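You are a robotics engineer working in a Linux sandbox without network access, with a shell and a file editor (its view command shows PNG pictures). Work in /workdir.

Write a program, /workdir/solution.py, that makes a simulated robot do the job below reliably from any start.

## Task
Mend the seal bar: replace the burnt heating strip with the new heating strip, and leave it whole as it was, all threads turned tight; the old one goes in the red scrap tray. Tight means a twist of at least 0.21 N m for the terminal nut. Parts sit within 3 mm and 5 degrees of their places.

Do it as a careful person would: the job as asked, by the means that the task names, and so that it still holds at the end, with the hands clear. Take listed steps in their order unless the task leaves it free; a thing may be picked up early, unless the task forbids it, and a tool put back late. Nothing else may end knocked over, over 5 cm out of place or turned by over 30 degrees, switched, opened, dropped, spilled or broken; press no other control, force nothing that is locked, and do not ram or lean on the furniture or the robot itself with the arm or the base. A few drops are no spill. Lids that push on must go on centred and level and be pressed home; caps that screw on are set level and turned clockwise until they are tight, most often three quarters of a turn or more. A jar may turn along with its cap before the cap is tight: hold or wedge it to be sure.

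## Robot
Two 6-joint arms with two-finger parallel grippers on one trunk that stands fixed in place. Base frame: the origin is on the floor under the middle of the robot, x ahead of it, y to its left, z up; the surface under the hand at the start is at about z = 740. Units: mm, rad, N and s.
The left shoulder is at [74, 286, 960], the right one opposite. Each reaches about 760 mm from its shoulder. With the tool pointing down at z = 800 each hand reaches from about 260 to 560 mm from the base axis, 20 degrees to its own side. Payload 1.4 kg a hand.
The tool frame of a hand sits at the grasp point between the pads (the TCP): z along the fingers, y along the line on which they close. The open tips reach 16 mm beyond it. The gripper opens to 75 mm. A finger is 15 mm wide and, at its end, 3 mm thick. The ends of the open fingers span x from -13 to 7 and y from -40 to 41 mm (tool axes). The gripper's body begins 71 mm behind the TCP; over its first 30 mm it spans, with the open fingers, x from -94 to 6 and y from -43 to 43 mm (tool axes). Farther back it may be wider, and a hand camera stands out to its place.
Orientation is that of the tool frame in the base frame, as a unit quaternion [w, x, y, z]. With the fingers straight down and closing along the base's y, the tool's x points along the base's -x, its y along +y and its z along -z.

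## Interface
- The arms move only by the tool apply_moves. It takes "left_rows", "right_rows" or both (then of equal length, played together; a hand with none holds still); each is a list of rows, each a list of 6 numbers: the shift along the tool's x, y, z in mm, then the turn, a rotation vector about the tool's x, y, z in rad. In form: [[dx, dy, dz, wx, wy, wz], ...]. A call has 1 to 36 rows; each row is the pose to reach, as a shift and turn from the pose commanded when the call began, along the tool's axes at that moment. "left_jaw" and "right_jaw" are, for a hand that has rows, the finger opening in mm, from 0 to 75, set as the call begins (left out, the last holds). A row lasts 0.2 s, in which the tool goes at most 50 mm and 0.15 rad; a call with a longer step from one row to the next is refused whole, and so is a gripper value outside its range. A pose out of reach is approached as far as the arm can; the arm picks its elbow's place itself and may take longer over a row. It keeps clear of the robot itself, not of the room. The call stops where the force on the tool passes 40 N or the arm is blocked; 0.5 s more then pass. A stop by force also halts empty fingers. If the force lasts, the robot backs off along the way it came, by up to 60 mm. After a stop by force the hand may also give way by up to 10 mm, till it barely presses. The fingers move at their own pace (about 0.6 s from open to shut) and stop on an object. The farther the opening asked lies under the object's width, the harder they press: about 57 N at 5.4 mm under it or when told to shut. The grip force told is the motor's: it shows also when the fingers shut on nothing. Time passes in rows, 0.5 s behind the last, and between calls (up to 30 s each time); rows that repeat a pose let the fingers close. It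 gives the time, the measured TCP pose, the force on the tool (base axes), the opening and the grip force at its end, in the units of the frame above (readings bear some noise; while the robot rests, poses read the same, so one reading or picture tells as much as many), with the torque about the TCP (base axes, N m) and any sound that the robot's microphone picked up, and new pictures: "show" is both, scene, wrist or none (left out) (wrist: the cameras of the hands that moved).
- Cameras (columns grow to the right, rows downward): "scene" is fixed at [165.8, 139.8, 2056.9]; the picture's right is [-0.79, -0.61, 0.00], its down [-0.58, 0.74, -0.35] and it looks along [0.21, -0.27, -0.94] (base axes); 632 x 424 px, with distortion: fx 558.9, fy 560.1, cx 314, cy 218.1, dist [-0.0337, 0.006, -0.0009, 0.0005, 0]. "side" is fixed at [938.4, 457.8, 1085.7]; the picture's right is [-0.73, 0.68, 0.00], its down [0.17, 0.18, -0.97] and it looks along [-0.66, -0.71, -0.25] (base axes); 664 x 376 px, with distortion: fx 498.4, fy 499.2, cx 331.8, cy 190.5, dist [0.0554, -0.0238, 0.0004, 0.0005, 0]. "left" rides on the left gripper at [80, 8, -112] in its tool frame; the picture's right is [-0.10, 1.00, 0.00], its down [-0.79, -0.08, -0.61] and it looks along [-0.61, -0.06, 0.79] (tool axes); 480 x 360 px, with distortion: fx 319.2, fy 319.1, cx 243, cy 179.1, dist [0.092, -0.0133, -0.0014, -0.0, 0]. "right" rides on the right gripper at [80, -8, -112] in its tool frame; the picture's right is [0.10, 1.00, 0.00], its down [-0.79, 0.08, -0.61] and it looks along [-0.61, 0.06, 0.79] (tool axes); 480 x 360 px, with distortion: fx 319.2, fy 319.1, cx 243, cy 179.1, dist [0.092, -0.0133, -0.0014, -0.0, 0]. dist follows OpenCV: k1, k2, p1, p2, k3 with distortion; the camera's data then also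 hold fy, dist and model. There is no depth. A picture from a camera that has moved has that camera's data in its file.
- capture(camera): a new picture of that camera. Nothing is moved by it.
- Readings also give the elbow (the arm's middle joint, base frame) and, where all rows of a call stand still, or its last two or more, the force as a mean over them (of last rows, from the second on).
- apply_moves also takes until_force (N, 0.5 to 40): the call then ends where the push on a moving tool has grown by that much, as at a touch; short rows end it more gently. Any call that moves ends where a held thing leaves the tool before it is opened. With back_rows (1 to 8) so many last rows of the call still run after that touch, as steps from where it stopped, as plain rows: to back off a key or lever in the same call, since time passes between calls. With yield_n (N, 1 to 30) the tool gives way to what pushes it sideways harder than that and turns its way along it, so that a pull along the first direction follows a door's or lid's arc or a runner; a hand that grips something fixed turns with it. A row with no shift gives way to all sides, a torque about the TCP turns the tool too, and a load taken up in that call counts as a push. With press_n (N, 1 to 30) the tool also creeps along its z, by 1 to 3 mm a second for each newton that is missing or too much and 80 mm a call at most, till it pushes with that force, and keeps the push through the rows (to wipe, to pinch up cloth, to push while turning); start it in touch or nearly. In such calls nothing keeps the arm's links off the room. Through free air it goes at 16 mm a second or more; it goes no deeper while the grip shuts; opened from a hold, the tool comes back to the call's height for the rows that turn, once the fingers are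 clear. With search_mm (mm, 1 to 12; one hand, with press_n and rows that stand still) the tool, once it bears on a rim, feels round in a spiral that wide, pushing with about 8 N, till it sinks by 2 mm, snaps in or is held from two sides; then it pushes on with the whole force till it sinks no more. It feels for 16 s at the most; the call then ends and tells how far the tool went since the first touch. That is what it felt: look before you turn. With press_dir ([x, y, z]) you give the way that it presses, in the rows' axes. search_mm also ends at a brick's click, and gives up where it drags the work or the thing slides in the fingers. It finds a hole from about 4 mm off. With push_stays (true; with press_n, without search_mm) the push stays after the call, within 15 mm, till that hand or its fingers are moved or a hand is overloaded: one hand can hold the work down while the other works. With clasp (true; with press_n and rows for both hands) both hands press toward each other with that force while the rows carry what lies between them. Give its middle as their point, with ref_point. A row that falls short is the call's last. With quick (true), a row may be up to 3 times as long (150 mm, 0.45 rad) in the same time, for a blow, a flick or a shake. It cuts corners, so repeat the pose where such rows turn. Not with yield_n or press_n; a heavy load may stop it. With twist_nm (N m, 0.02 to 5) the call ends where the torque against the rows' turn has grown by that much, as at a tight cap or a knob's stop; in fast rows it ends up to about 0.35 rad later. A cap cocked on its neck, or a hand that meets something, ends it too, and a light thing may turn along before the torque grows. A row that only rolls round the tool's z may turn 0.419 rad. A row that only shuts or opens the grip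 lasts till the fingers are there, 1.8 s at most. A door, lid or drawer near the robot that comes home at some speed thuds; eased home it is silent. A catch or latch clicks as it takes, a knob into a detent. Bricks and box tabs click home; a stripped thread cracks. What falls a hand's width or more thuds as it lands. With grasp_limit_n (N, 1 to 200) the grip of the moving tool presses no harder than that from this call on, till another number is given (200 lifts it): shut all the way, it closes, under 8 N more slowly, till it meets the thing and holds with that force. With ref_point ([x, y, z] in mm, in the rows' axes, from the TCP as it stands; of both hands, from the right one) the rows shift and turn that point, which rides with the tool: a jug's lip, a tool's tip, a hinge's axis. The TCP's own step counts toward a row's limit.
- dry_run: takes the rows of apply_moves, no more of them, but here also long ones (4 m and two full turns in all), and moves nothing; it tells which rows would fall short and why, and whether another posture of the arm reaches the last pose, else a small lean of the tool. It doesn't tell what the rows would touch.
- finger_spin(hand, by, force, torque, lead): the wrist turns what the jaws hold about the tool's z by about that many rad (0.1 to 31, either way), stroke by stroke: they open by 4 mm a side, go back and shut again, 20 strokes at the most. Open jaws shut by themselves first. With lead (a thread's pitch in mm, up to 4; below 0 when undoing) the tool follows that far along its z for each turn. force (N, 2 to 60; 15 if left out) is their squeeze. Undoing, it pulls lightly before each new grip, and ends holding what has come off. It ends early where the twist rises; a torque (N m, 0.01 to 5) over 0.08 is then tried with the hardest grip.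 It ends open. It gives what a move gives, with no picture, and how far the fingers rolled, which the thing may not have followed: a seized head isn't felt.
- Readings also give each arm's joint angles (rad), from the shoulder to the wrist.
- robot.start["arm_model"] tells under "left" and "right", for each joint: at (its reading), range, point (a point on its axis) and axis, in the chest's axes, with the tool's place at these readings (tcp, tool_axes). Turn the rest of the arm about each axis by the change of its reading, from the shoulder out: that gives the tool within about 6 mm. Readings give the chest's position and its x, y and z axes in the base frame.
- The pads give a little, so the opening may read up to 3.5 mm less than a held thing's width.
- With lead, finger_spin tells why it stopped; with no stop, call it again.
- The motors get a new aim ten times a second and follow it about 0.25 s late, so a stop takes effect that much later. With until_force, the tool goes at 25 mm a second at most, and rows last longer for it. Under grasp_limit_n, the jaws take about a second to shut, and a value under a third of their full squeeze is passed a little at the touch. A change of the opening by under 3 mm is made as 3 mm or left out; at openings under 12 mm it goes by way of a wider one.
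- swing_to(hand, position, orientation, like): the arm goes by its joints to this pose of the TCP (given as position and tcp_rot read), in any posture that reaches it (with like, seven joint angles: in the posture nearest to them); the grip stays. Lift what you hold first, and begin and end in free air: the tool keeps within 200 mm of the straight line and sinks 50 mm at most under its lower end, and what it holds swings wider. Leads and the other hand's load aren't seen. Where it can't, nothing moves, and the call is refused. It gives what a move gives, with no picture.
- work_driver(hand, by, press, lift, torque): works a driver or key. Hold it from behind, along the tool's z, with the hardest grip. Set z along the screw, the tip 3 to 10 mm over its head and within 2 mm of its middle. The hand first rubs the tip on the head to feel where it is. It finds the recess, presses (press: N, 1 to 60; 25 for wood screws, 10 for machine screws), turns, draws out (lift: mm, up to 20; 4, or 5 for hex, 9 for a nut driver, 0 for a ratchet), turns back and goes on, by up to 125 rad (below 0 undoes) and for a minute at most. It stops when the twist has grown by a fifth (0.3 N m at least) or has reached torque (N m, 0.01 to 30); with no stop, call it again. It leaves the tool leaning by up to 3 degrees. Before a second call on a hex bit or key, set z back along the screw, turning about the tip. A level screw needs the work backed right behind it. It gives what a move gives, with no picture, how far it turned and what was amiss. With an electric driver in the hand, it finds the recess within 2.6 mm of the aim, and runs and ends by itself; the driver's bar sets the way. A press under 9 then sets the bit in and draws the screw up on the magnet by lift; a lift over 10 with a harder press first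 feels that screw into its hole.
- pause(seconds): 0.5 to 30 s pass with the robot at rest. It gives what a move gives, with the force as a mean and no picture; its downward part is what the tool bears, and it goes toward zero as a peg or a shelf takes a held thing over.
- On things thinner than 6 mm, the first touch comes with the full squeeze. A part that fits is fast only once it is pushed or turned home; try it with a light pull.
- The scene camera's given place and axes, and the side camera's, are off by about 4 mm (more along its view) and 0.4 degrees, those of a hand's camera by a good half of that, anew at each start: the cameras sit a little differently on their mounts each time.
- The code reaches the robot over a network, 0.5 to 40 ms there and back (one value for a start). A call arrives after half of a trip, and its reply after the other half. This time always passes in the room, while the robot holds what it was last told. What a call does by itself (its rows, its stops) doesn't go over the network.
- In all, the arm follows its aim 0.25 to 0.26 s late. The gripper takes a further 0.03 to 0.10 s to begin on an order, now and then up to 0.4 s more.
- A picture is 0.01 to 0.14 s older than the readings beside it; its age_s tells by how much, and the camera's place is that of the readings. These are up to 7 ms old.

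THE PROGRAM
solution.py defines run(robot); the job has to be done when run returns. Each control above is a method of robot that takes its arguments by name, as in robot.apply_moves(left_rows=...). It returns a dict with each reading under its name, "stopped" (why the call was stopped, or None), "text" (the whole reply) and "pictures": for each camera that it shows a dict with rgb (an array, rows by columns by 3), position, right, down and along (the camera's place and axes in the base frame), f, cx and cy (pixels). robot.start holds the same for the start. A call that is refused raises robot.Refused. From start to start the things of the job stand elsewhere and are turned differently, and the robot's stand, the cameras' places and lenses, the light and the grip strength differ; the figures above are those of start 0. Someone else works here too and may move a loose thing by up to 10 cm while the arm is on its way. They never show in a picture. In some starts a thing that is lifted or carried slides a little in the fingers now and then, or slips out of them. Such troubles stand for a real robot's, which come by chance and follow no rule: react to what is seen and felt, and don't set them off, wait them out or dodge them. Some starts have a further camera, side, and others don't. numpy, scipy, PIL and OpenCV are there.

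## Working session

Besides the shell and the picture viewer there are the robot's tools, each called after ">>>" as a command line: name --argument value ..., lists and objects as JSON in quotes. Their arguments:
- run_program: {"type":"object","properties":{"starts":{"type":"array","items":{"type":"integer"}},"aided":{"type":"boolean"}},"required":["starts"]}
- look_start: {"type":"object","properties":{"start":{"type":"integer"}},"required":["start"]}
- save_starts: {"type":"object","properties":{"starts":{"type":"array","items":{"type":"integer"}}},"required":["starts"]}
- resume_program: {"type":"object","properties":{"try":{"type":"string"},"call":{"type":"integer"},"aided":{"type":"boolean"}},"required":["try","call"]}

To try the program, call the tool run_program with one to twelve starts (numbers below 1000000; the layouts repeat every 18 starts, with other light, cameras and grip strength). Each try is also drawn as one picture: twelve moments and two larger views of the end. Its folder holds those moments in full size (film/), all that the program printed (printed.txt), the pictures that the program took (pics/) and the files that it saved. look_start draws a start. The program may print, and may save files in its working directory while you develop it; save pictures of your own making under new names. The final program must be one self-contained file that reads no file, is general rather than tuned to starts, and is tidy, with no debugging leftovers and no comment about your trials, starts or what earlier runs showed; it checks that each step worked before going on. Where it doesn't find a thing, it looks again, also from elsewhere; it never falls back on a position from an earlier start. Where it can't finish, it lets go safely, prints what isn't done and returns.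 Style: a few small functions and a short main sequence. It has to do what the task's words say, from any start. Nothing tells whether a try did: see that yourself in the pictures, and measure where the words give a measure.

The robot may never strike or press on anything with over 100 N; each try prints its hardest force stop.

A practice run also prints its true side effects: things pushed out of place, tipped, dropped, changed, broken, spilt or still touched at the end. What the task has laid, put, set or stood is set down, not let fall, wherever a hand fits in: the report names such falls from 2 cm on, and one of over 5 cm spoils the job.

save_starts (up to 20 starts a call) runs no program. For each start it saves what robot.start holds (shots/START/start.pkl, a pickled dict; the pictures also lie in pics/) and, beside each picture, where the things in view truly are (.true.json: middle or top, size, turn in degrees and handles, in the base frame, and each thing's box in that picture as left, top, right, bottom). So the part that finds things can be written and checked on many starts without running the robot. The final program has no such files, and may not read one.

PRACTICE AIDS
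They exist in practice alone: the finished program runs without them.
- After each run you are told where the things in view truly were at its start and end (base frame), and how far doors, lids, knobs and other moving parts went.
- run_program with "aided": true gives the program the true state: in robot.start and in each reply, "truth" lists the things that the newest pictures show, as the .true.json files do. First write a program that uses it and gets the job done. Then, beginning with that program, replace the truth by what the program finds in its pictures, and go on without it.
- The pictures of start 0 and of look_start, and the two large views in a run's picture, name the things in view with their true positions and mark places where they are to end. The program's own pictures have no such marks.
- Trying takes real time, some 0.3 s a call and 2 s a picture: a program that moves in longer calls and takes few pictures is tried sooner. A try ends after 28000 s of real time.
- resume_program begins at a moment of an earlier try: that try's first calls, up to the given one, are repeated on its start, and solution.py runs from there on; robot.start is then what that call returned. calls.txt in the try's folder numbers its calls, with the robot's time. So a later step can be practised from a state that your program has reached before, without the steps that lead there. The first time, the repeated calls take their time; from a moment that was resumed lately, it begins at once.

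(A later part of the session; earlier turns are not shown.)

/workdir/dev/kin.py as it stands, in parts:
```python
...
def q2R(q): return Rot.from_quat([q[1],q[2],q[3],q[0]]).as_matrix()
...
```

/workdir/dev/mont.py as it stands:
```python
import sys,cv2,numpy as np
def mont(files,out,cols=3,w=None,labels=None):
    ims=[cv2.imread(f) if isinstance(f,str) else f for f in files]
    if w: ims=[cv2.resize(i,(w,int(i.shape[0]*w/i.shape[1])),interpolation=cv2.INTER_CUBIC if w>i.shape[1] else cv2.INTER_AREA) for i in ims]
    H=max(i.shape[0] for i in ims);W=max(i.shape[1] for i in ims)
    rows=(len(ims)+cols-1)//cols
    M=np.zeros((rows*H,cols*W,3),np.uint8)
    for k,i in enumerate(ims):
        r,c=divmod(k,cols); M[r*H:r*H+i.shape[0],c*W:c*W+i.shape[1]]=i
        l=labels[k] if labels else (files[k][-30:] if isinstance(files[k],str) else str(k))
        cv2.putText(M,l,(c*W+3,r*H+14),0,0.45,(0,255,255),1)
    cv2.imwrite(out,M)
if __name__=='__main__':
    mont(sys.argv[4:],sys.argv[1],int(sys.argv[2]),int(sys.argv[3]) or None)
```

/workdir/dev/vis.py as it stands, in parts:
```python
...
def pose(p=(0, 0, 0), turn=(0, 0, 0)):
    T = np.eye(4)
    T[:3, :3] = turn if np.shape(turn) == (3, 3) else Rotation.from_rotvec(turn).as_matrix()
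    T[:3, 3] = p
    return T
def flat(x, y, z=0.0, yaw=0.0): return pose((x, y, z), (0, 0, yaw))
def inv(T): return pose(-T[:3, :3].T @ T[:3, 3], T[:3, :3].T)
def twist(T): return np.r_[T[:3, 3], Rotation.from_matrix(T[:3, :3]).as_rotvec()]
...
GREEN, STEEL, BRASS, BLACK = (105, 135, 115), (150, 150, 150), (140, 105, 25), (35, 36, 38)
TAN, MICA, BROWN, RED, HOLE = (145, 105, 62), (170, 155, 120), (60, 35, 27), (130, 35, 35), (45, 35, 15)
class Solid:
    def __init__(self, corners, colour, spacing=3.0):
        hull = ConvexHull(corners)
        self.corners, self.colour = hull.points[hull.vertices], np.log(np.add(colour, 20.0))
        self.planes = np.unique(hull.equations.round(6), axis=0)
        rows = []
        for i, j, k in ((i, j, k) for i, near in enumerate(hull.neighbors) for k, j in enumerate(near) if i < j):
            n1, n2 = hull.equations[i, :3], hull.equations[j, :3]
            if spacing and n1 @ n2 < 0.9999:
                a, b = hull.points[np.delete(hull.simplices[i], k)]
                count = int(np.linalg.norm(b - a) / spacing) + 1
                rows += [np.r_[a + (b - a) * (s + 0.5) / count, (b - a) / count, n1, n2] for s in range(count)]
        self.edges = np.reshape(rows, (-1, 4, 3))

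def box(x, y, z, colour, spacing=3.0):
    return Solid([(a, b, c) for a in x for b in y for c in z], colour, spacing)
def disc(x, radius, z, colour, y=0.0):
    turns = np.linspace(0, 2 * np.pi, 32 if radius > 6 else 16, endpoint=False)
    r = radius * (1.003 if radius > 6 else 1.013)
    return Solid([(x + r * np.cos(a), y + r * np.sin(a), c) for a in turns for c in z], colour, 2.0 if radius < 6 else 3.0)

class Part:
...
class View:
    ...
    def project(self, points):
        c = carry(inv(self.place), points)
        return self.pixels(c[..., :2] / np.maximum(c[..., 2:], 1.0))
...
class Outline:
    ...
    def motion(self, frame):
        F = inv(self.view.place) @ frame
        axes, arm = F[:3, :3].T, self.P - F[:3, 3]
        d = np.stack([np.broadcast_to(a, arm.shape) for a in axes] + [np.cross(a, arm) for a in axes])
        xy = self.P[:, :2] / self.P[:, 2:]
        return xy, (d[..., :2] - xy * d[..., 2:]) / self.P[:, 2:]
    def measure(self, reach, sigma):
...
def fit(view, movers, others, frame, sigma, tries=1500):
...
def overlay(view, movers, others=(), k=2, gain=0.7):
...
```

View /workdir/view/a.png

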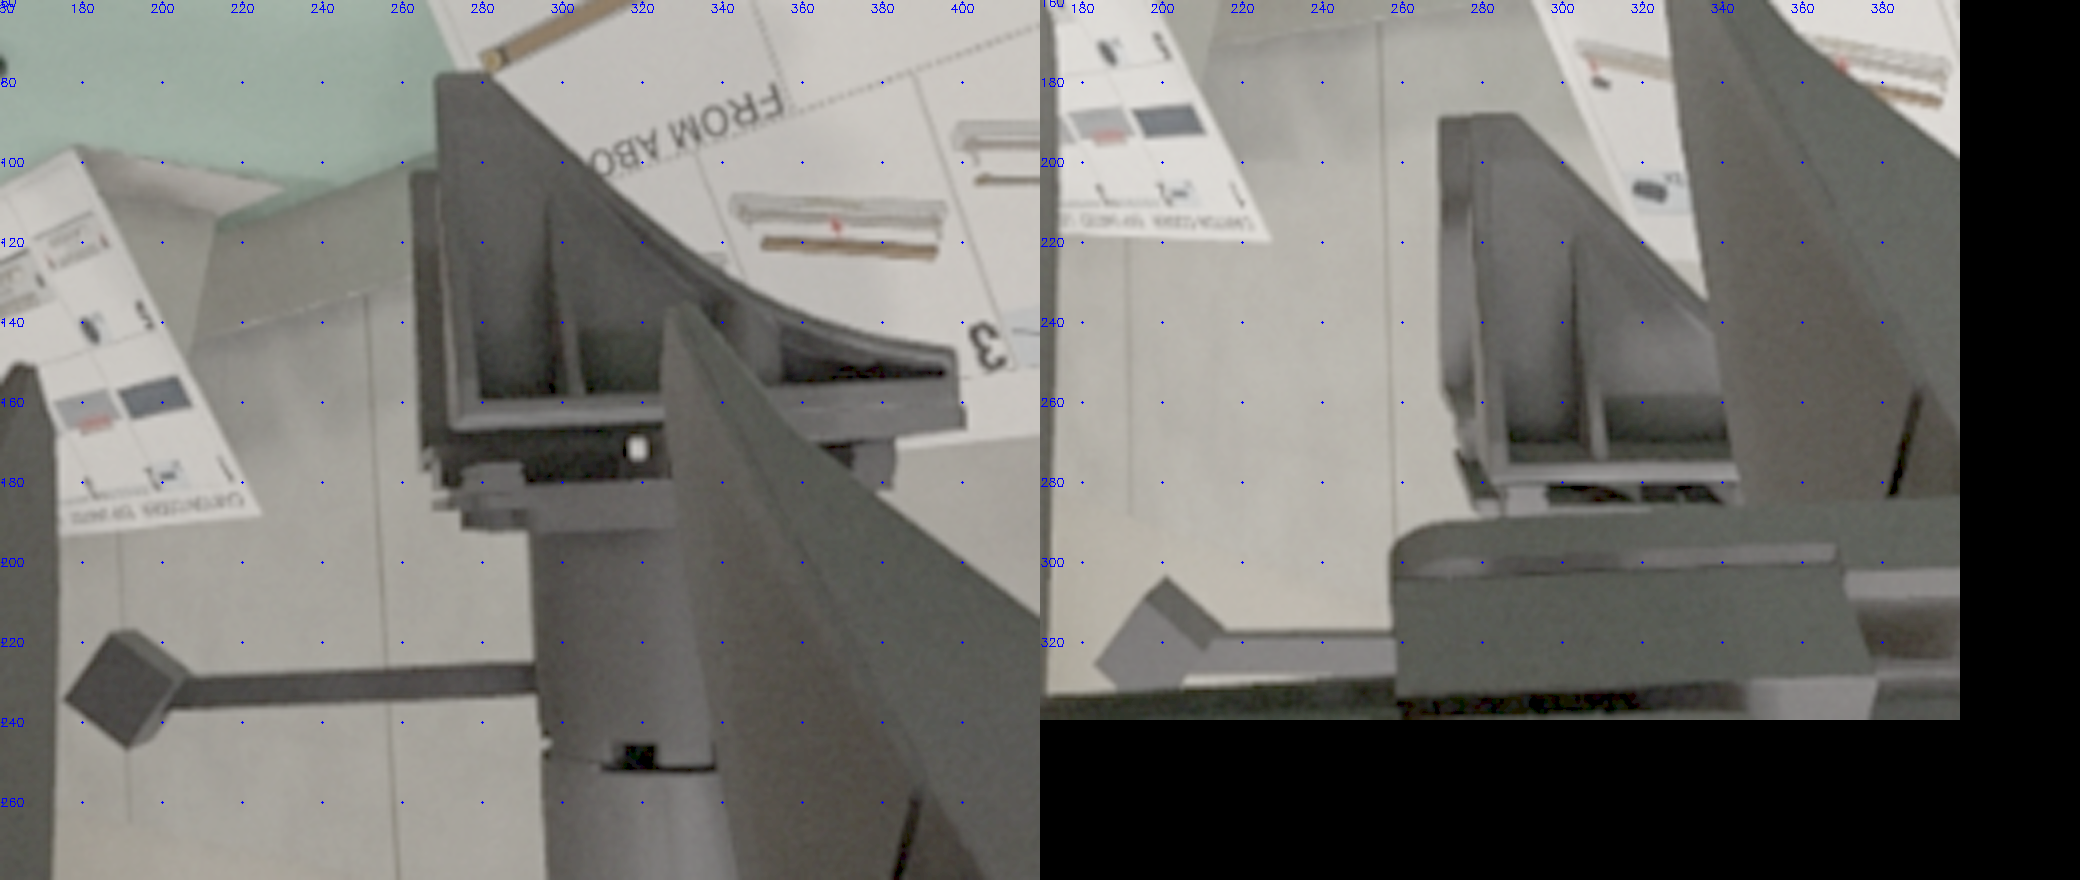

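```bash
cd /workdir; cat > dev/t4.py <<'E'
import sys;sys.path.insert(0,'dev')
from vis import *
from kin import q2R
import pickle
np.set_printoptions(suppress=True,linewidth=200)
L=pickle.load(open('runs/003_start4/log.pkl','rb'))
def rays(v,px):
    pic=v.pic
    K=np.array([[v.f,0,pic["cx"]],[0,pic["fy"],pic["cy"]],[0,0,1]])
    xy=cv2.undistortPoints(np.reshape(px,(-1,1,2)).astype(float),K,np.array(pic['dist'],float))[:,0]
    return np.c_[xy,np.ones(len(xy))]@v.place[:3,:3].T
for l in L:
    if l['tag']!='jaw':continue
    r=l['r'];h=l['hand'];v=View(r['pictures'][h]);T=pose(r[h+'_position'],q2R(r[h+'_tcp_rot']));v.place=inv(T)@v.place
    o=r[h+'_opening']
    if o<20: continue
    g=cv2.GaussianBlur(v.rgb[...,1],(0,0),0.7)
    m=(g<(55 if h=='right' else 50)).astype(np.uint8)
    n,lab=cv2.connectedComponents(m);m=lab==lab[350,240]
    print(h,o,'cam',v.place[:3,3].round(1))
    mid=v.project([[0,0,16]])[0,0]
    for sgn in(-1,1):
        cols=np.arange(480);mm=m&((cols-mid)*sgn>0)
        top=np.flatnonzero(mm[100:].any(1))[0]+100
        out=[];inn=[]
        for y in top+np.array([1,4,10,20,30,45,60,90,120]):
            xs=np.flatnonzero(mm[y]);a,b=(xs[0]-.5,xs[-1]+.5)[::sgn]
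            ri,ro=rays(v,[(a,y),(b,y)]);c=v.place[:3,3]
            po=c+ro*(6-c[0])/ro[0];pi=c+ri*(sgn*o/2-c[1])/ri[1];pi2=c+ri*(6-c[0])/ri[0]
            out.append('%.0f:%.1f/%.1f'%(po[2],sgn*po[1]-o/2,sgn*pi2[1]-o/2));inn.append('%.0f:%.0f'%(pi[2],pi[0]))
        print('  ',sgn,'z:outer/inner@x6',' '.join(out),'| far edge z:x',' '.join(inn) if o>70 else '')
E
python3 dev/t4.py
```

```text
right 75.0 cam [  79.1   -6.8 -111.8]
   -1 z:outer/inner@x6 8:-0.4/-2.5 5:0.3/-3.3 1:1.2/-4.2 -7:2.5/-6.0 -14:3.7/-6.9 -23:7.2/-8.0 -32:10.8/-9.0 -46:16.4/-10.4 -56:19.2/-11.5 | far edge z:x 19:-0 20:-3 20:-6 20:-12 17:-15 10:-20 4:-24 -8:-31 -20:-38
   1 z:outer/inner@x6 8:1.2/-1.9 5:1.6/-2.9 1:2.3/-4.7 -0:50.6/-6.9 -8:41.0/-8.2 -19:29.6/-9.9 -28:21.0/-11.7 -42:16.7/-14.0 -53:21.1/-16.2 | far edge z:x 13:3 13:1 13:-3 12:-7 8:-10 2:-15 -2:-20 -14:-28 -24:-36
right 49.9 cam [  78.7   -7.1 -111.7]
   -1 z:outer/inner@x6 8:0.8/-1.7 5:1.3/-2.0 0:2.2/-2.6 -7:3.3/-3.2 -14:4.6/-4.1 -24:7.9/-4.3 -32:11.4/-5.4 -46:17.4/-5.9 -57:20.0/-6.6 | far edge z:x 
   1 z:outer/inner@x6 8:1.6/-1.1 6:2.2/-1.9 1:3.2/-2.9 -6:4.5/-4.7 -13:5.7/-5.5 -21:8.4/-7.0 -29:11.5/-8.0 -42:17.2/-9.7 -53:21.8/-11.1 | far edge z:x 
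right 28.1 cam [  79.1   -6.9 -112. ]
   -1 z:outer/inner@x6 8:1.0/-1.1 5:1.7/-1.3 0:2.5/-1.6 -7:4.1/-1.4 -14:5.2/-1.2 -23:8.6/-0.9 -32:12.1/-0.6 -46:17.8/-2.6 -57:21.0/-2.3 | far edge z:x 
   1 z:outer/inner@x6 8:2.5/-0.2 6:2.7/-0.4 1:3.6/-1.2 -6:4.9/-2.5 -13:6.1/-3.0 -21:9.1/-4.0 -29:12.5/-4.9 -42:18.2/-5.8 -53:22.6/-6.5 | far edge z:x 
left 75.0 cam [  79.5    7.7 -111.2]
   -1 z:outer/inner@x6 8:-1.7/-4.9 6:-1.3/-5.8 1:-0.5/-7.1 -6:0.4/-9.7 -12:1.7/-10.8 -21:4.7/-12.8 -29:8.1/-14.2 -39:40.7/-16.3 -51:27.5/-18.0 | far edge z:x 22:-3 22:-5 21:-8 21:-14 17:-17 12:-23 6:-28 -7:-35 -19:-43
   1 z:outer/inner@x6 9:1.2/-0.8 6:1.9/-1.7 1:2.8/-2.6 -7:4.1/-4.4 -13:5.6/-5.4 -23:9.0/-6.5 -31:12.5/-7.8 -45:24.3/-9.3 -56:23.6/-10.2 | far edge z:x 12:4 14:2 13:-1 13:-7 10:-10 4:-14 0:-20 -12:-27 -24:-32
left 49.9 cam [  79.5    7.8 -111.2]
   -1 z:outer/inner@x6 8:-1.2/-3.5 6:-0.6/-4.2 1:0.4/-5.2 -6:1.4/-6.9 -12:2.7/-7.7 -21:5.6/-9.1 -29:8.9/-10.4 -42:14.8/-11.9 -51:39.8/-13.2 | far edge z:x 
   1 z:outer/inner@x6 8:2.4/-0.1 6:2.9/-0.4 1:3.7/-0.6 -7:5.2/-1.6 -14:6.5/-2.5 -23:10.1/-3.1 -31:13.6/-3.9 -46:36.1/-4.5 -57:35.7/-5.2 | far edge z:x 
left 28.1 cam [  79.4    7.6 -111.3]
   -1 z:outer/inner@x6 8:-0.0/-2.7 6:0.2/-2.9 1:1.1/-3.6 -6:2.1/-4.9 -12:3.4/-5.7 -21:6.5/-6.6 -29:10.0/-7.0 -42:15.6/-8.1 -53:20.4/-8.6 | far edge z:x 
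   1 z:outer/inner@x6 8:3.5/0.9 6:3.7/0.7 1:4.4/0.4 -7:6.0/0.2 -13:7.1/-0.0 -23:10.7/-0.5 -31:14.2/-0.9 -47:47.8/-0.9 -57:46.2/-1.0 | far edge z:x 
```

```bash
cd /workdir; python3 - <<'E'
s=open('dev/vis.py').read()
s=s.replace("""        rows = []
        for i, j, k in""","""        rows = []; self.all = hull.points; self.ab = []
        for i, j, k in""")
s=s.replace("""                rows += [np.r_[a + (b""","""                self.ab += [(*np.delete(hull.simplices[i], k), (s + 0.5) / count) for s in range(count)]
                rows += [np.r_[a + (b""")
open('dev/vis.py','w').write(s)
E
cat > dev/geo.py <<'E'
from vis import *
import json,os
G=dict(fx=1.5,fz=15.5,fb0=-10.,ft0=2.5,fz1=-8.,fb1=-31.,ft1=7.,fb2=-64.,ft2=21.,fi0=0.,fi1=0.,
 px=189.,py=33.,pz=4.,bx=175.,by=16.,bz=26.,kz=17.,kx0=161.,kx1=177.5,kx2=184.,ky0=18.5,ky1=24.5,ky2=2.5,
 sx=100.,sy=26.,sr=4.5,sz=5.5,post_r=10.,post_z=36.,stud_r=3.,stud_z=65.,pad_y=8.,pad_x=148.,pad_z=36.,
 cx=144.,cy=11.,cz0=-8.,cz1=8.,
 lx0=-12.,lx1=12.,lx2=27.,ly=13.,lz1=3.,lz=14.,lh=3.7,
 nr=14.,nz0=4.,nz=16.,nhub=8.,nh=3.6,
 tx=150.,ty=7.,tz=4.,er=11.,ez0=2.,ez1=4.,eh=4.,
 rx0=102.,rx1=118.,ry=50.,rz=14.,rmy=20.,rmz=4.,ax=190.,ay=42.5,az=25.)
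if os.path.exists('/workdir/dev/geo.json'): G.update(json.load(open('/workdir/dev/geo.json')))
def finger(g,s):
    sec=[(g['fz'],g['fb0'],g['ft0'],g['fi0']),(g['fz1'],g['fb1'],g['ft1'],g['fi1']),(-45,g['fb2'],g['ft2'],g['fi1'])]
    ring=lambda z,b,t,i:[(x,s*y,z) for x in(g['fx'],b) for y in(i,t)]
    return [Solid(ring(*sec[0])+ring(*sec[1]),BLACK,1.5),Solid(ring(*sec[1])+ring(*sec[2]),BLACK,0),
            Solid(ring(*sec[2])+[(x,s*y,z) for x in(6,-94) for y,z in((-2,-70),(30,-70),(26,-55))],BLACK,0)]
def shapes(g):
    S={}
    S['f+']=finger(g,1);S['f-']=finger(g,-1)
    S['body']=[box((-94,6),(-70,70),(-100,-56),BLACK,0)]
    pm=(1,-1)
    S['jig']=[box((-g['px'],g['px']),(-g['py'],g['py']),(0,g['pz']),STEEL,5)]
    for a in pm:
        for b in pm:
            S['jig']+=[box((a*g['kx0'],a*g['kx1']),(b*g['ky0'],b*g['ky1']),(g['pz'],g['kz']),STEEL),box((a*g['kx1'],a*g['kx2']),(b*g['ky2'],b*g['ky1']),(g['pz'],g['kz']),STEEL)]
    S['bar']=[box((-g['bx'],g['bx']),(-g['by'],g['by']),(4,g['bz']),STEEL,4),box((-g['pad_x'],g['pad_x']),(-g['pad_y'],g['pad_y']),(g['bz'],g['pad_z']),BROWN,4)]
    for a in pm: S['bar']+=[disc(a*158,g['post_r'],(g['bz'],g['post_z']),BROWN),disc(a*158,g['stud_r'],(g['post_z'],g['stud_z']),STEEL)]
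    S['cover']=[box((-g['cx'],g['cx']),(-g['cy'],g['cy']),(g['cz0'],g['cz1']),TAN,4)]
    S['clamp']=[box((g['lx0'],g['lx1']),(-g['ly'],g['ly']),(0,g['lz']),BLACK,2),box((g['lx1'],g['lx2']),(-g['ly'],g['ly']),(g['lz1'],g['lz']),BLACK,2)]
    S['nut']=[disc(0,g['nr'],(g['nz0'],g['nz']),BRASS),disc(0,g['nhub'],(0,g['nz0']),BRASS),disc(0,g['nh'],(g['nz']-.05,g['nz']+.02),HOLE)]
    S['strip']=[box((-g['tx'],g['tx']),(-g['ty'],g['ty']),(0,g['tz']),MICA,4)]
    for a in pm: S['strip']+=[disc(a*158,g['er'],(g['ez0'],g['ez1']-.03),BRASS),disc(a*158,g['eh'],(g['ez1']-.05,g['ez1']),(70,80,70))]
    S['rest']=[box((-g['rx0'],g['rx0']),(-g['rmy'],g['rmy']),(0,g['rmz']),STEEL,5)]+[box((a*g['rx0'],a*g['rx1']),(-g['ry'],g['ry']),(0,g['rz']),STEEL) for a in pm]
    S['tray']=[box((-g['ax'],g['ax']),(-g['ay'],g['ay']),(0,g['az']),RED,6)]
    return S
def fingers(S,T,o):
    return [Part('f+',S['f+'],T@pose((0,o/2,0))),Part('f-',S['f-'],T@pose((0,-o/2,0))),Part('body',S['body'],T)]
def assembly(S,B):
    return [Part('jig',S['jig'],B),Part('bar',S['bar'],B),Part('cover',S['cover'],B@flat(0,0,35)),Part('strip',S['strip'],B@flat(0,0,36))]+\
       [Part('clamp',S['clamp'],B@flat(a*158,0,40,np.pi*(a>0))) for a in(1,-1)]+[Part('nut',S['nut'],B@flat(a*158,0,54)) for a in(1,-1)]
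def adjust(groups,free,g=G,prior=2.0,show=True):
    "groups: (view,movers,others,frame,sigma) at their fitted poses"
    S=shapes(g);dS={}
    for k in free:
        g2=dict(g);g2[k]+=0.01;S2=shapes(g2)
        dS[k]={n:[(b.all-a.all)/0.01 for a,b in zip(S[n],S2[n])] for n in S}
    H=np.eye(len(free))/prior**2;b=np.zeros(len(free));sq=[]
    for view,movers,others,frame,sigma,x0 in groups:
        uniq=[Part(i,p.solids,p.place) for i,p in enumerate(movers)]
        o=Outline(view,uniq,others)
        if len(o.P)<12: continue
        off,found=o.measure(3,2.5);w=o.weight*found/(1+(off/1.2)**2);sq+=list(off[found>.5])
        xy,M=o.motion(frame);Jp=(M*o.n).sum(2).T*view.f
        Jg=np.zeros((len(off),len(free)))
        for i,(pi,k,e) in enumerate(o.ids):
            p=movers[pi];a,bb,t=p.solids[k].ab[e];R=(inv(view.place)@p.place)[:3,:3]
            d=np.array([dS[f][p.name][k][a]*(1-t)+dS[f][p.name][k][bb]*t for f in free])@R.T
            Jg[i]=((d[:,:2]-xy[i]*d[:,2:])/o.P[i,2])@o.n[i]*view.f
        sg=np.maximum(np.array(sigma,float)*[1,1,1,*[np.pi/180]*3],1e-6)
        A=Jp.T@(Jp*w[:,None])+np.diag(sg**-2.);C=Jg.T@(Jp*w[:,None])
        H+=Jg.T@(Jg*w[:,None])-C@np.linalg.solve(A,C.T);b+=Jg.T@(w*off)-C@np.linalg.solve(A,Jp.T@(w*off)-x0/sg**2)
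    d=np.linalg.solve(H,b);sd=np.sqrt(np.diag(np.linalg.inv(H)))
    for k,x in zip(free,d): g[k]+=float(x)
    if show: print('mad %.2f'%np.median(np.abs(sq)),' '.join('%s=%.1f(%.1f)'%(k,g[k],s) for k,s in zip(free,sd)))
def store(): json.dump(G,open('/workdir/dev/geo.json','w'))
E
cat > dev/t5.py <<'E'
import sys;sys.path.insert(0,'dev')
from geo import *
from kin import q2R
from mont import mont
import pickle,time
np.set_printoptions(suppress=True,linewidth=200)
obs=[]
for l in pickle.load(open('runs/003_start4/log.pkl','rb')):
    if l['tag']=='jaw' and l['r'][l['hand']+'_opening']>20: obs.append((l['r'],l['hand']))
for s in range(18):
    r=pickle.load(open(f'shots/{s}/start.pkl','rb'));obs+=[(r,'left'),(r,'right')]
views=[View(r['pictures'][h]) for r,h in obs]
for it in range(6):
    S=shapes(G);groups=[];X=[];ims=[]
    for v,(r,h) in zip(views,obs):
        T=pose(r[h+'_position'],q2R(r[h+'_tcp_rot']));F=fingers(S,T,r[h+'_opening']);sg=[2,2,2,.25,.25,.25]
        fr=pose(v.place[:3,3],T[:3,:3])
        M,share,_=fit(v,F[:2],F[2:],fr,sg,300)
        F=fingers(S,M@T,r[h+'_opening']);x=twist(inv(fr)@M@fr);X.append(np.r_[x[:3],np.degrees(x[3:]),share])
        groups.append((v,F[:2],F[2:],fr,sg,x))
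        if it==5 and len(ims)<12: ims.append(overlay(v,F[:2],F[2:],3,0.5)[330:660,400:1100])
    adjust(groups,['fx','fz','fb0','ft0','fb1','ft1','fi0','fi1'])
    X=np.array(X);print(X[6:].mean(0).round(2),X[6:].std(0).round(2))
print(X[:16].round(1));store();mont(ims,'view/a.png',3)
E
time python3 dev/t5.py
```

```text
mad 0.25 fx=4.7(0.4) fz=15.0(0.3) fb0=-6.7(0.5) ft0=2.5(0.1) fb1=-27.1(0.5) ft1=6.5(0.2) fi0=-0.3(0.1) fi1=0.2(0.1)
[ 3.56  0.19 -0.63  0.01  0.08 -0.01  0.83] [1.95 1.52 1.87 0.07 0.06 0.06 0.14]
mad 0.15 fx=5.4(0.4) fz=14.3(0.3) fb0=-5.9(0.4) ft0=2.3(0.1) fb1=-26.1(0.5) ft1=6.2(0.2) fi0=-0.5(0.1) fi1=0.1(0.1)
[ 0.83  0.26 -0.47  0.01  0.01 -0.01  0.85] [1.88 1.51 1.81 0.08 0.06 0.07 0.15]
mad 0.15 fx=5.7(0.4) fz=13.8(0.3) fb0=-5.6(0.4) ft0=2.2(0.1) fb1=-25.5(0.5) ft1=6.1(0.2) fi0=-0.6(0.1) fi1=-0.0(0.1)
[ 0.53  0.28 -0.37  0.01  0.01 -0.01  0.85] [1.86 1.51 1.81 0.08 0.06 0.07 0.15]
mad 0.15 fx=5.9(0.4) fz=13.4(0.3) fb0=-5.3(0.4) ft0=2.1(0.1) fb1=-24.9(0.5) ft1=5.9(0.2) fi0=-0.7(0.1) fi1=-0.1(0.1)
[ 0.47  0.27 -0.26  0.01  0.01 -0.01  0.85] [1.86 1.51 1.8  0.08 0.06 0.07 0.15]
mad 0.15 fx=6.1(0.4) fz=13.0(0.3) fb0=-5.1(0.4) ft0=2.0(0.1) fb1=-24.3(0.5) ft1=5.7(0.2) fi0=-0.7(0.1) fi1=-0.3(0.1)
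[ 0.44  0.28 -0.17  0.01  0.02 -0.01  0.85] [1.85 1.5  1.8  0.07 0.06 0.07 0.15]
mad 0.15 fx=6.3(0.4) fz=12.6(0.3) fb0=-4.8(0.4) ft0=1.9(0.1) fb1=-23.7(0.5) ft1=5.5(0.2) fi0=-0.8(0.1) fi1=-0.4(0.1)
[ 0.43  0.28 -0.09  0.01  0.02 -0.01  0.85] [1.84 1.5  1.8  0.07 0.06 0.07 0.15]
[[-2.8  1.   0.8 -0.  -0.1  0.   0.9]
 [-2.   0.8 -0.3  0.  -0.1 -0.1  0.9]
 [-0.6  0.7 -2.4 -0.  -0.1 -0.   0.7]
 [-4.2  1.2  3.4 -0.  -0.  -0.   0.9]
 [-3.2  1.3  1.7 -0.1 -0.1 -0.   0.9]
 [-1.9  1.3 -0.3 -0.1 -0.1 -0.   0.9]
 [ 2.  -1.1  0.8  0.   0.1  0.1  0.8]
 [ 0.6 -0.9  0.7  0.1  0.  -0.   0.9]
 [ 1.5 -0.5  0.1  0.   0.   0.   0.8]
 [-0.9  1.   0.1  0.1 -0.  -0.2  0.9]
 [ 1.7 -0.2  1.3 -0.   0.1  0.   0.3]
 [ 1.5 -0.8 -1.4  0.1  0.  -0.   1. ]
 [ 0.6 -1.7 -1.1  0.  -0.   0.1  0.8]
 [ 3.2  2.  -3.3 -0.1  0.  -0.   0.9]
 [-1.5  2.7 -1.5 -0.1 -0.1 -0.   0.4]
 [-2.6  1.   1.   0.  -0.1 -0.   1. ]]
real	0m21.623s
user	0m19.788s
sys	0m1.995s
```

View /workdir/view/a.png

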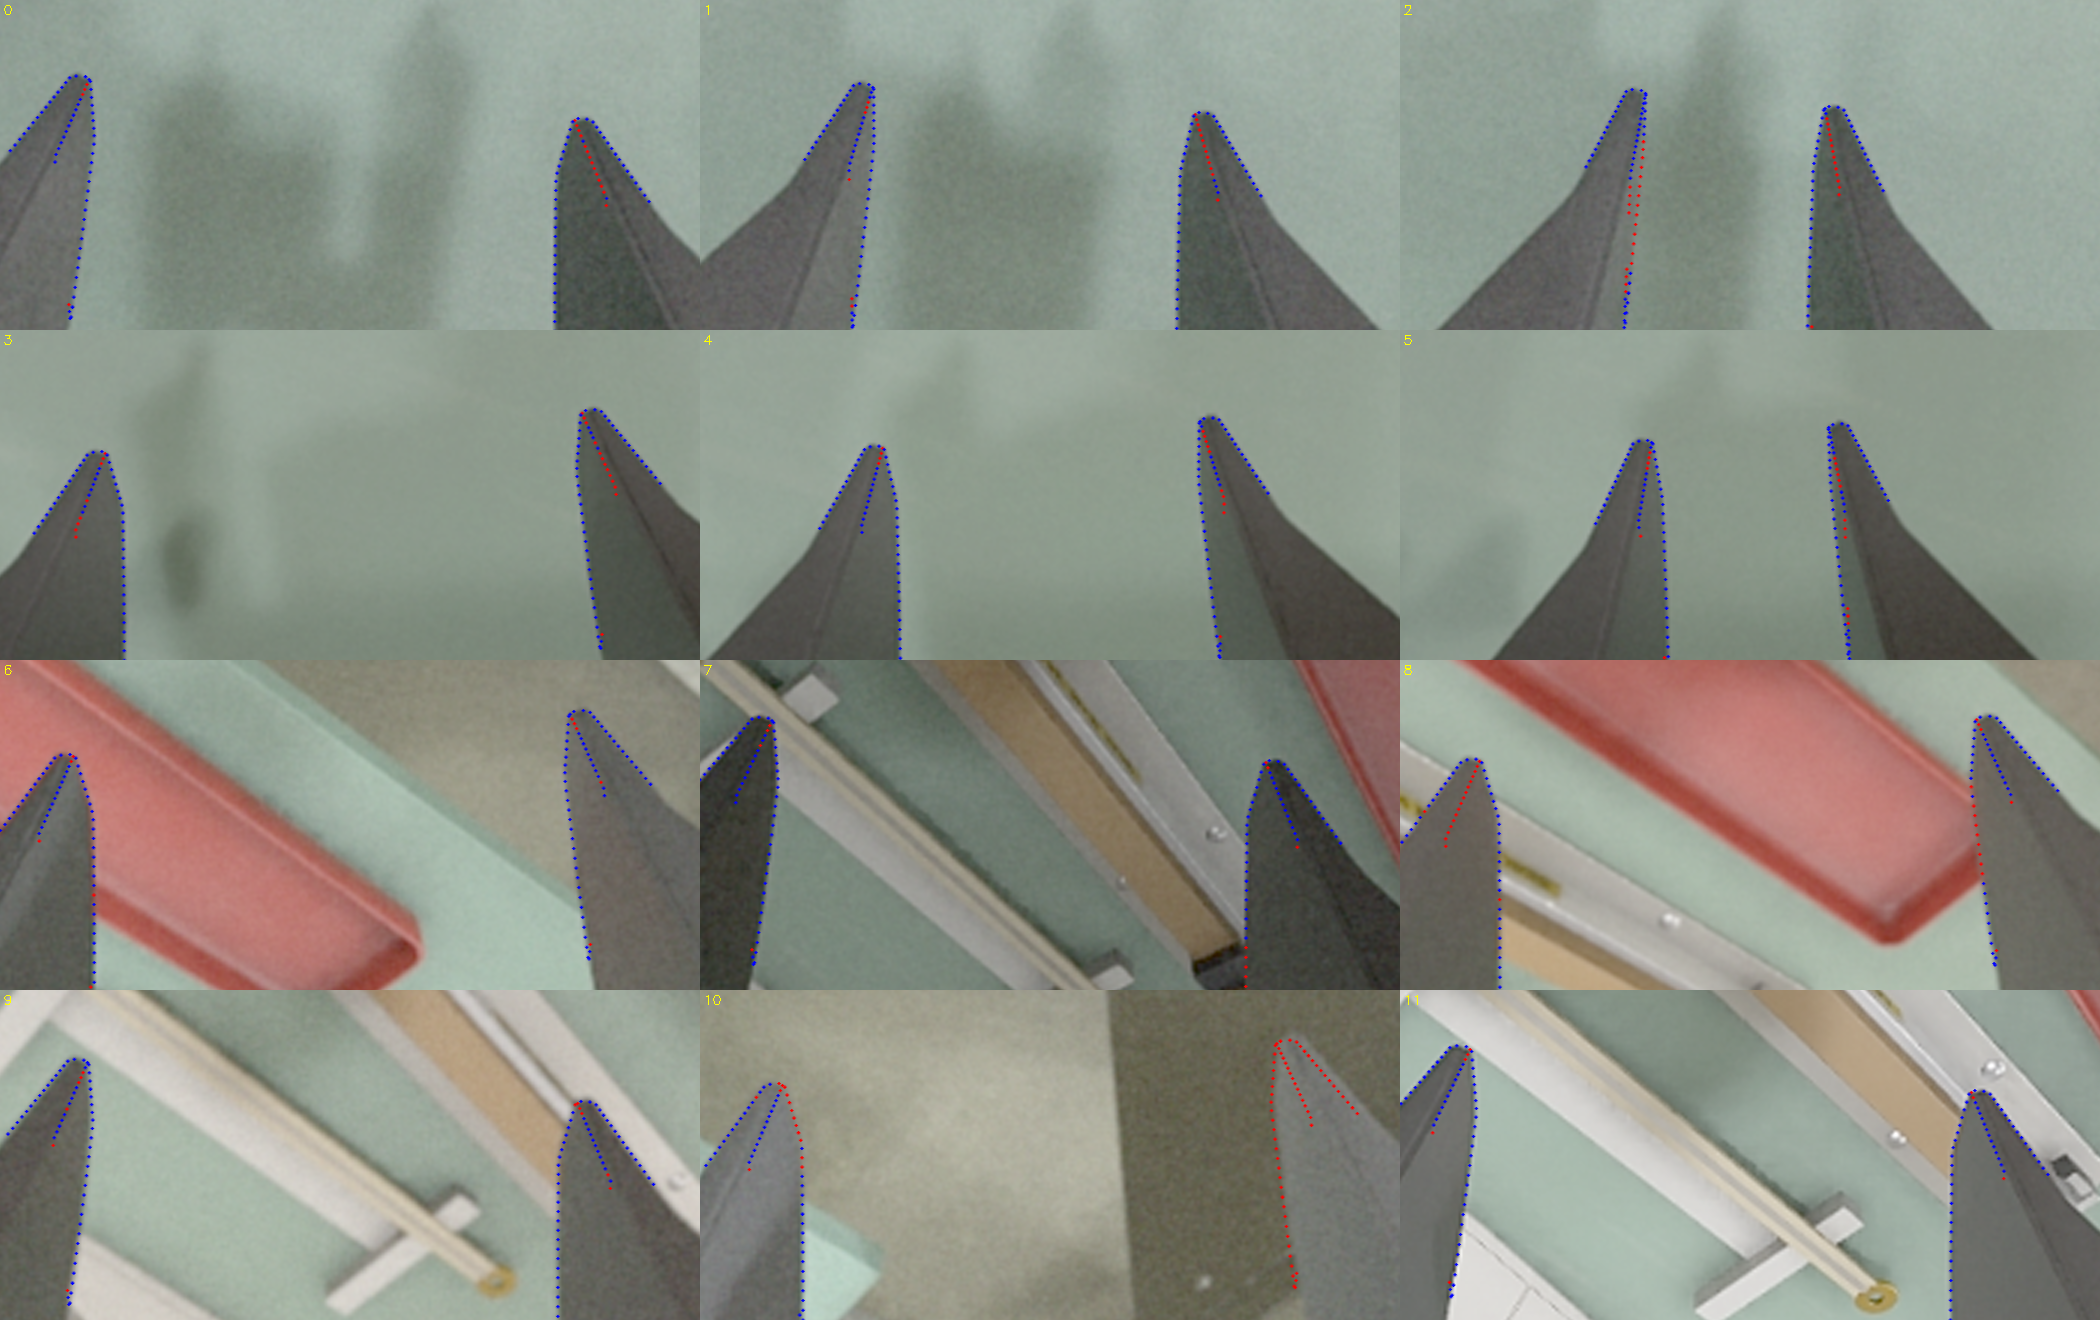

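```bash
cd /workdir; rm dev/geo.json; sed -i "s/adjust(groups,\['fx','fz','fb0','ft0','fb1','ft1','fi0','fi1'\])/adjust(groups,['fx','fz','fb0','ft0','fb1','ft1','fi1'])/" dev/t5.py; python3 dev/t5.py | tail -18 | head -8
cat > dev/t6.py <<'E'
import sys;sys.path.insert(0,'dev')
from geo import *
from kin import q2R
from mont import mont
import pickle,time
np.set_printoptions(suppress=True,linewidth=200)
L=[l for l in pickle.load(open('runs/002_start4/log.pkl','rb'))]
obs=[];last=None
for l in L:
    r=l['r']
    if 't' in r and 'right' in r['pictures'] and l['tag'] not in('leaf','leaf2'): obs.append(r)
B=flat(368.4,-135.1,740,np.radians(-135));h='right'
views=[View(r['pictures'][h]) for r in obs];C0=[v.place.copy() for v in views]
TC=[inv(pose(r[h+'_position'],q2R(r[h+'_tcp_rot'])))@c for r,c in zip(obs,C0)]
for it in range(5):
    S=shapes(G);groups=[];ims=[];t0=time.time()
    for i,(v,r) in enumerate(zip(views,obs)):
        A=assembly(S,B)+[Part('strip',S['strip'],flat(443,-176,754,np.radians(-134))),Part('rest',S['rest'],flat(461,-194,740,np.radians(-134)))]
        O=[Part('tray',S['tray'],flat(215,-108,740,np.radians(-142)))]
        T=v.place@inv(TC[i]);F=fingers(S,T,75)
        sg=[8,8,8,3,3,3] if it==0 else [3,3,3,1,1,1]
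        M,share,_=fit(v,A,O+F,T,sg,3000 if it==0 else 300)
        v.place=inv(M)@v.place;T=v.place@inv(TC[i]);F=fingers(S,T,75)
        T0=C0[i]@inv(TC[i])
        if it in(0,4):print(i,np.array(r[h+'_joint angles']).round(2),(T[:3,3]-T0[:3,3]).round(1),np.degrees(twist(T@inv(T0))[3:]).round(1),round(share,2))
        groups.append((v,A[:-2],A[-2:]+O+F,T,[20,20,20,5,5,5],np.zeros(6)))
        groups.append((v,A[-2:],A[:-2]+O+F,A[-1].place,[1,1,.5,.2,.2,.5],np.zeros(6)))
        ims.append(overlay(v,A+O,F,2)[:560])
    print(time.time()-t0)
    adjust(groups,'px py bz kz kx0 kx1 kx2 ky0 ky1 ky2 post_r lx1 lz1 nz0 nhub nh ty ez0 ez1 eh rx0 rmy rmz'.split())
store();mont(ims[:8],'view/a.png',2);mont(ims[8:16],'view/b.png',2)
E
python3 dev/t6.py
```

```text
mad 0.15 fx=4.6(0.3) fz=14.7(0.2) fb0=-7.0(0.4) ft0=2.7(0.1) fb1=-26.4(0.4) ft1=6.7(0.1) fi1=0.3(0.1)
[ 0.54  0.28  0.53  0.01  0.03 -0.01  0.84] [1.87 1.53 1.82 0.08 0.06 0.07 0.15]
[[-2.7  1.1  1.5 -0.1 -0.1  0.   0.9]
 [-2.6  1.   1.4  0.  -0.1 -0.1  0.9]
 [-2.3  1.1  0.9 -0.  -0.1 -0.   0.7]
 [-4.2  1.   4.1 -0.  -0.  -0.1  0.9]
 [-3.9  1.1  3.4 -0.1 -0.  -0.   0.9]
 [-3.8  1.   3.4 -0.1 -0.  -0.   0.9]
0 [0.16 0.07 0.   1.8  1.26 1.56 0.16] [-4.6 -0.1 -1.9] [ 2.  -0.9 -4.7] 0.83
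1 [0.44 0.45 0.   1.35 1.34 1.56 0.43] [-7.8 -0.1 -0.4] [ 1.4 -1.  -5. ] 0.73
2 [0.38 0.37 0.   1.47 1.31 1.57 1.15] [-2.7  2.7  1.8] [ 1.4 -0.4 -4.6] 0.75
3 [0.4  0.41 0.   1.74 1.   1.58 1.18] [-2.   0.2  2.1] [ 1.6 -0.4 -4.8] 0.67
4 [ 0.55  0.5   0.    1.6   1.04  1.57 -0.23] [-6.5 -4.7 -1.5] [ 1.4 -0.7 -5. ] 0.76
5 [ 0.6   0.94  0.    0.92  1.27  1.57 -0.19] [-4.2 -4.7 -0.4] [ 0.9 -0.3 -5.1] 0.73
6 [ 0.6   0.93  0.    1.02  0.93  1.53 -0.18] [-5.2 -8.1  0. ] [ 2.   0.3 -4.6] 0.67
7 [ 0.59  0.72  0.    1.53  0.38  1.48 -0.18] [-8.  -7.5 -0.2] [ 2.8  1.1 -2.9] 0.65
8 [0.65 0.74 0.   1.45 0.51 1.88 0.58] [-7.4 -3.7 -0.3] [ 3.6 -0.2 -3.5] 0.62
9 [0.69 0.87 0.   1.2  0.86 2.06 1.15] [-4.4  0.1 -0.8] [ 2.9 -0.3 -3.7] 0.62
10 [0.77 0.85 0.   1.35 0.68 2.31 1.18] [-5.  -0.3 -4.5] [ 3.4 -0.5 -3.2] 0.6
11 [ 0.39 -0.04  0.    2.27  0.89  1.58 -0.39] [-5.4 -0.9 -0.7] [ 1.2 -0.4 -4.7] 0.75
12 [ 0.4   0.07  0.    2.39  0.67  1.58 -0.39] [-5.6 -1.9 -0.1] [ 1.2 -0.4 -4.5] 0.74
13 [0.14 0.02 0.   2.46 0.67 1.57 0.91] [-1.3  3.6  3.8] [ 2.2 -0.4 -4.6] 0.72
14 [ 0.31 -0.14  0.    2.6   0.48  1.95  1.05] [-3.4  3.5  1.3] [ 3.6 -1.1 -4.1] 0.59
15 [ 0.16 -0.04  0.    2.08  1.1   1.57  0.16] [-4.2  1.2 -0.9] [ 1.7 -1.  -4.7] 0.74
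5.546819686889648
mad 0.50 px=189.5(0.1) py=33.6(0.0) bz=25.8(0.1) kz=17.5(0.2) kx0=161.2(0.2) kx1=177.8(0.2) kx2=184.2(0.1) ky0=18.6(0.1) ky1=24.7(0.1) ky2=2.6(0.2) post_r=10.1(0.1) lx1=11.3(0.3) lz1=3.9(0.1) nz0=5.0(0.1) nhub=6.9(0.6) nh=3.4(0.1) ty=6.9(0.0) ez0=1.7(0.2) ez1=3.3(0.1) eh=3.4(0.2) rx0=102.1(0.1) rmy=19.3(0.4) rmz=3.8(0.3)
3.3264641761779785
mad 0.43 px=189.6(0.1) py=33.7(0.0) bz=25.8(0.1) kz=18.2(0.1) kx0=161.4(0.2) kx1=178.1(0.2) kx2=184.2(0.1) ky0=18.7(0.1) ky1=24.9(0.1) ky2=2.6(0.2) post_r=10.1(0.1) lx1=10.7(0.3) lz1=4.1(0.1) nz0=5.1(0.1) nhub=6.7(0.4) nh=3.4(0.1) ty=6.9(0.0) ez0=1.6(0.2) ez1=2.8(0.1) eh=3.0(0.1) rx0=102.2(0.1) rmy=17.9(0.3) rmz=3.2(0.3)
3.6196370124816895
mad 0.41 px=189.7(0.1) py=33.7(0.0) bz=25.9(0.1) kz=18.5(0.1) kx0=161.4(0.1) kx1=178.4(0.2) kx2=184.2(0.1) ky0=19.0(0.1) ky1=25.0(0.1) ky2=2.6(0.2) post_r=10.1(0.1) lx1=9.9(0.3) lz1=4.2(0.1) nz0=5.2(0.1) nhub=6.6(0.4) nh=3.4(0.1) ty=6.9(0.0) ez0=1.6(0.2) ez1=2.7(0.1) eh=2.9(0.1) rx0=102.2(0.1) rmy=16.6(0.3) rmz=3.0(0.3)
3.5158679485321045
mad 0.40 px=189.7(0.1) py=33.7(0.0) bz=25.9(0.1) kz=18.5(0.1) kx0=161.5(0.1) kx1=178.6(0.2) kx2=184.2(0.1) ky0=19.2(0.1) ky1=25.0(0.1) ky2=2.6(0.2) post_r=10.1(0.1) lx1=9.4(0.2) lz1=4.2(0.1) nz0=5.2(0.1) nhub=6.5(0.4) nh=3.4(0.1) ty=7.0(0.0) ez0=1.6(0.2) ez1=2.6(0.1) eh=2.8(0.1) rx0=102.2(0.1) rmy=15.8(0.2) rmz=2.7(0.2)
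0 [0.16 0.07 0.   1.8  1.26 1.56 0.16] [-4.3 -0.5  0.4] [ 2.  -0.6 -4.8] 0.82
1 [0.44 0.45 0.   1.35 1.34 1.56 0.43] [-6.9 -1.5  1.2] [ 1.8 -0.7 -4.9] 0.75
2 [0.38 0.37 0.   1.47 1.31 1.57 1.15] [-3.   1.6  2.9] [ 1.7 -0.4 -4.6] 0.8
3 [0.4  0.41 0.   1.74 1.   1.58 1.18] [-2.1 -0.1  2.7] [ 1.8 -0.3 -4.8] 0.72
4 [ 0.55  0.5   0.    1.6   1.04  1.57 -0.23] [-7.1 -6.6  0.3] [ 1.8 -0.4 -5. ] 0.79
5 [ 0.6   0.94  0.    0.92  1.27  1.57 -0.19] [-4.5 -5.7  0.8] [ 1.3 -0.2 -5. ] 0.75
6 [ 0.6   0.93  0.    1.02  0.93  1.53 -0.18] [-4.9 -7.9  0.3] [ 1.7  0.7 -4.4] 0.78
7 [ 0.59  0.72  0.    1.53  0.38  1.48 -0.18] [-7.1 -6.7 -0.4] [ 2.2  1.6 -3.2] 0.79
8 [0.65 0.74 0.   1.45 0.51 1.88 0.58] [-7.  -3.5 -0. ] [ 3.3  0.5 -3.2] 0.7
9 [0.69 0.87 0.   1.2  0.86 2.06 1.15] [-4.3 -0.1 -0.5] [ 3.  -0.5 -3.7] 0.77
10 [0.77 0.85 0.   1.35 0.68 2.31 1.18] [-4.4 -0.6 -4.6] [ 3.5 -0.8 -3.3] 0.64
11 [ 0.39 -0.04  0.    2.27  0.89  1.58 -0.39] [-5.7 -2.   2.3] [ 1.3 -0.1 -4.7] 0.75
12 [ 0.4   0.07  0.    2.39  0.67  1.58 -0.39] [-6.2 -2.7  2.7] [ 1.1 -0.1 -4.6] 0.73
13 [0.14 0.02 0.   2.46 0.67 1.57 0.91] [-1.8  3.9  5.3] [ 2.4 -0.2 -4.6] 0.75
14 [ 0.31 -0.14  0.    2.6   0.48  1.95  1.05] [-3.5  3.6  1.4] [ 3.6 -1.  -4.2] 0.7
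15 [ 0.16 -0.04  0.    2.08  1.1   1.57  0.16] [-4.4  1.1  2.3] [ 1.6 -0.7 -4.7] 0.74
3.703808069229126
mad 0.40 px=189.7(0.1) py=33.7(0.0) bz=25.9(0.1) kz=18.5(0.1) kx0=161.5(0.1) kx1=178.7(0.2) kx2=184.2(0.1) ky0=19.4(0.1) ky1=25.0(0.1) ky2=2.6(0.2) post_r=10.1(0.1) lx1=8.7(0.2) lz1=4.2(0.1) nz0=5.2(0.1) nhub=6.5(0.4) nh=3.4(0.1) ty=6.9(0.0) ez0=1.6(0.2) ez1=2.6(0.1) eh=2.8(0.1) rx0=102.2(0.1) rmy=14.9(0.1) rmz=2.0(0.2)
```

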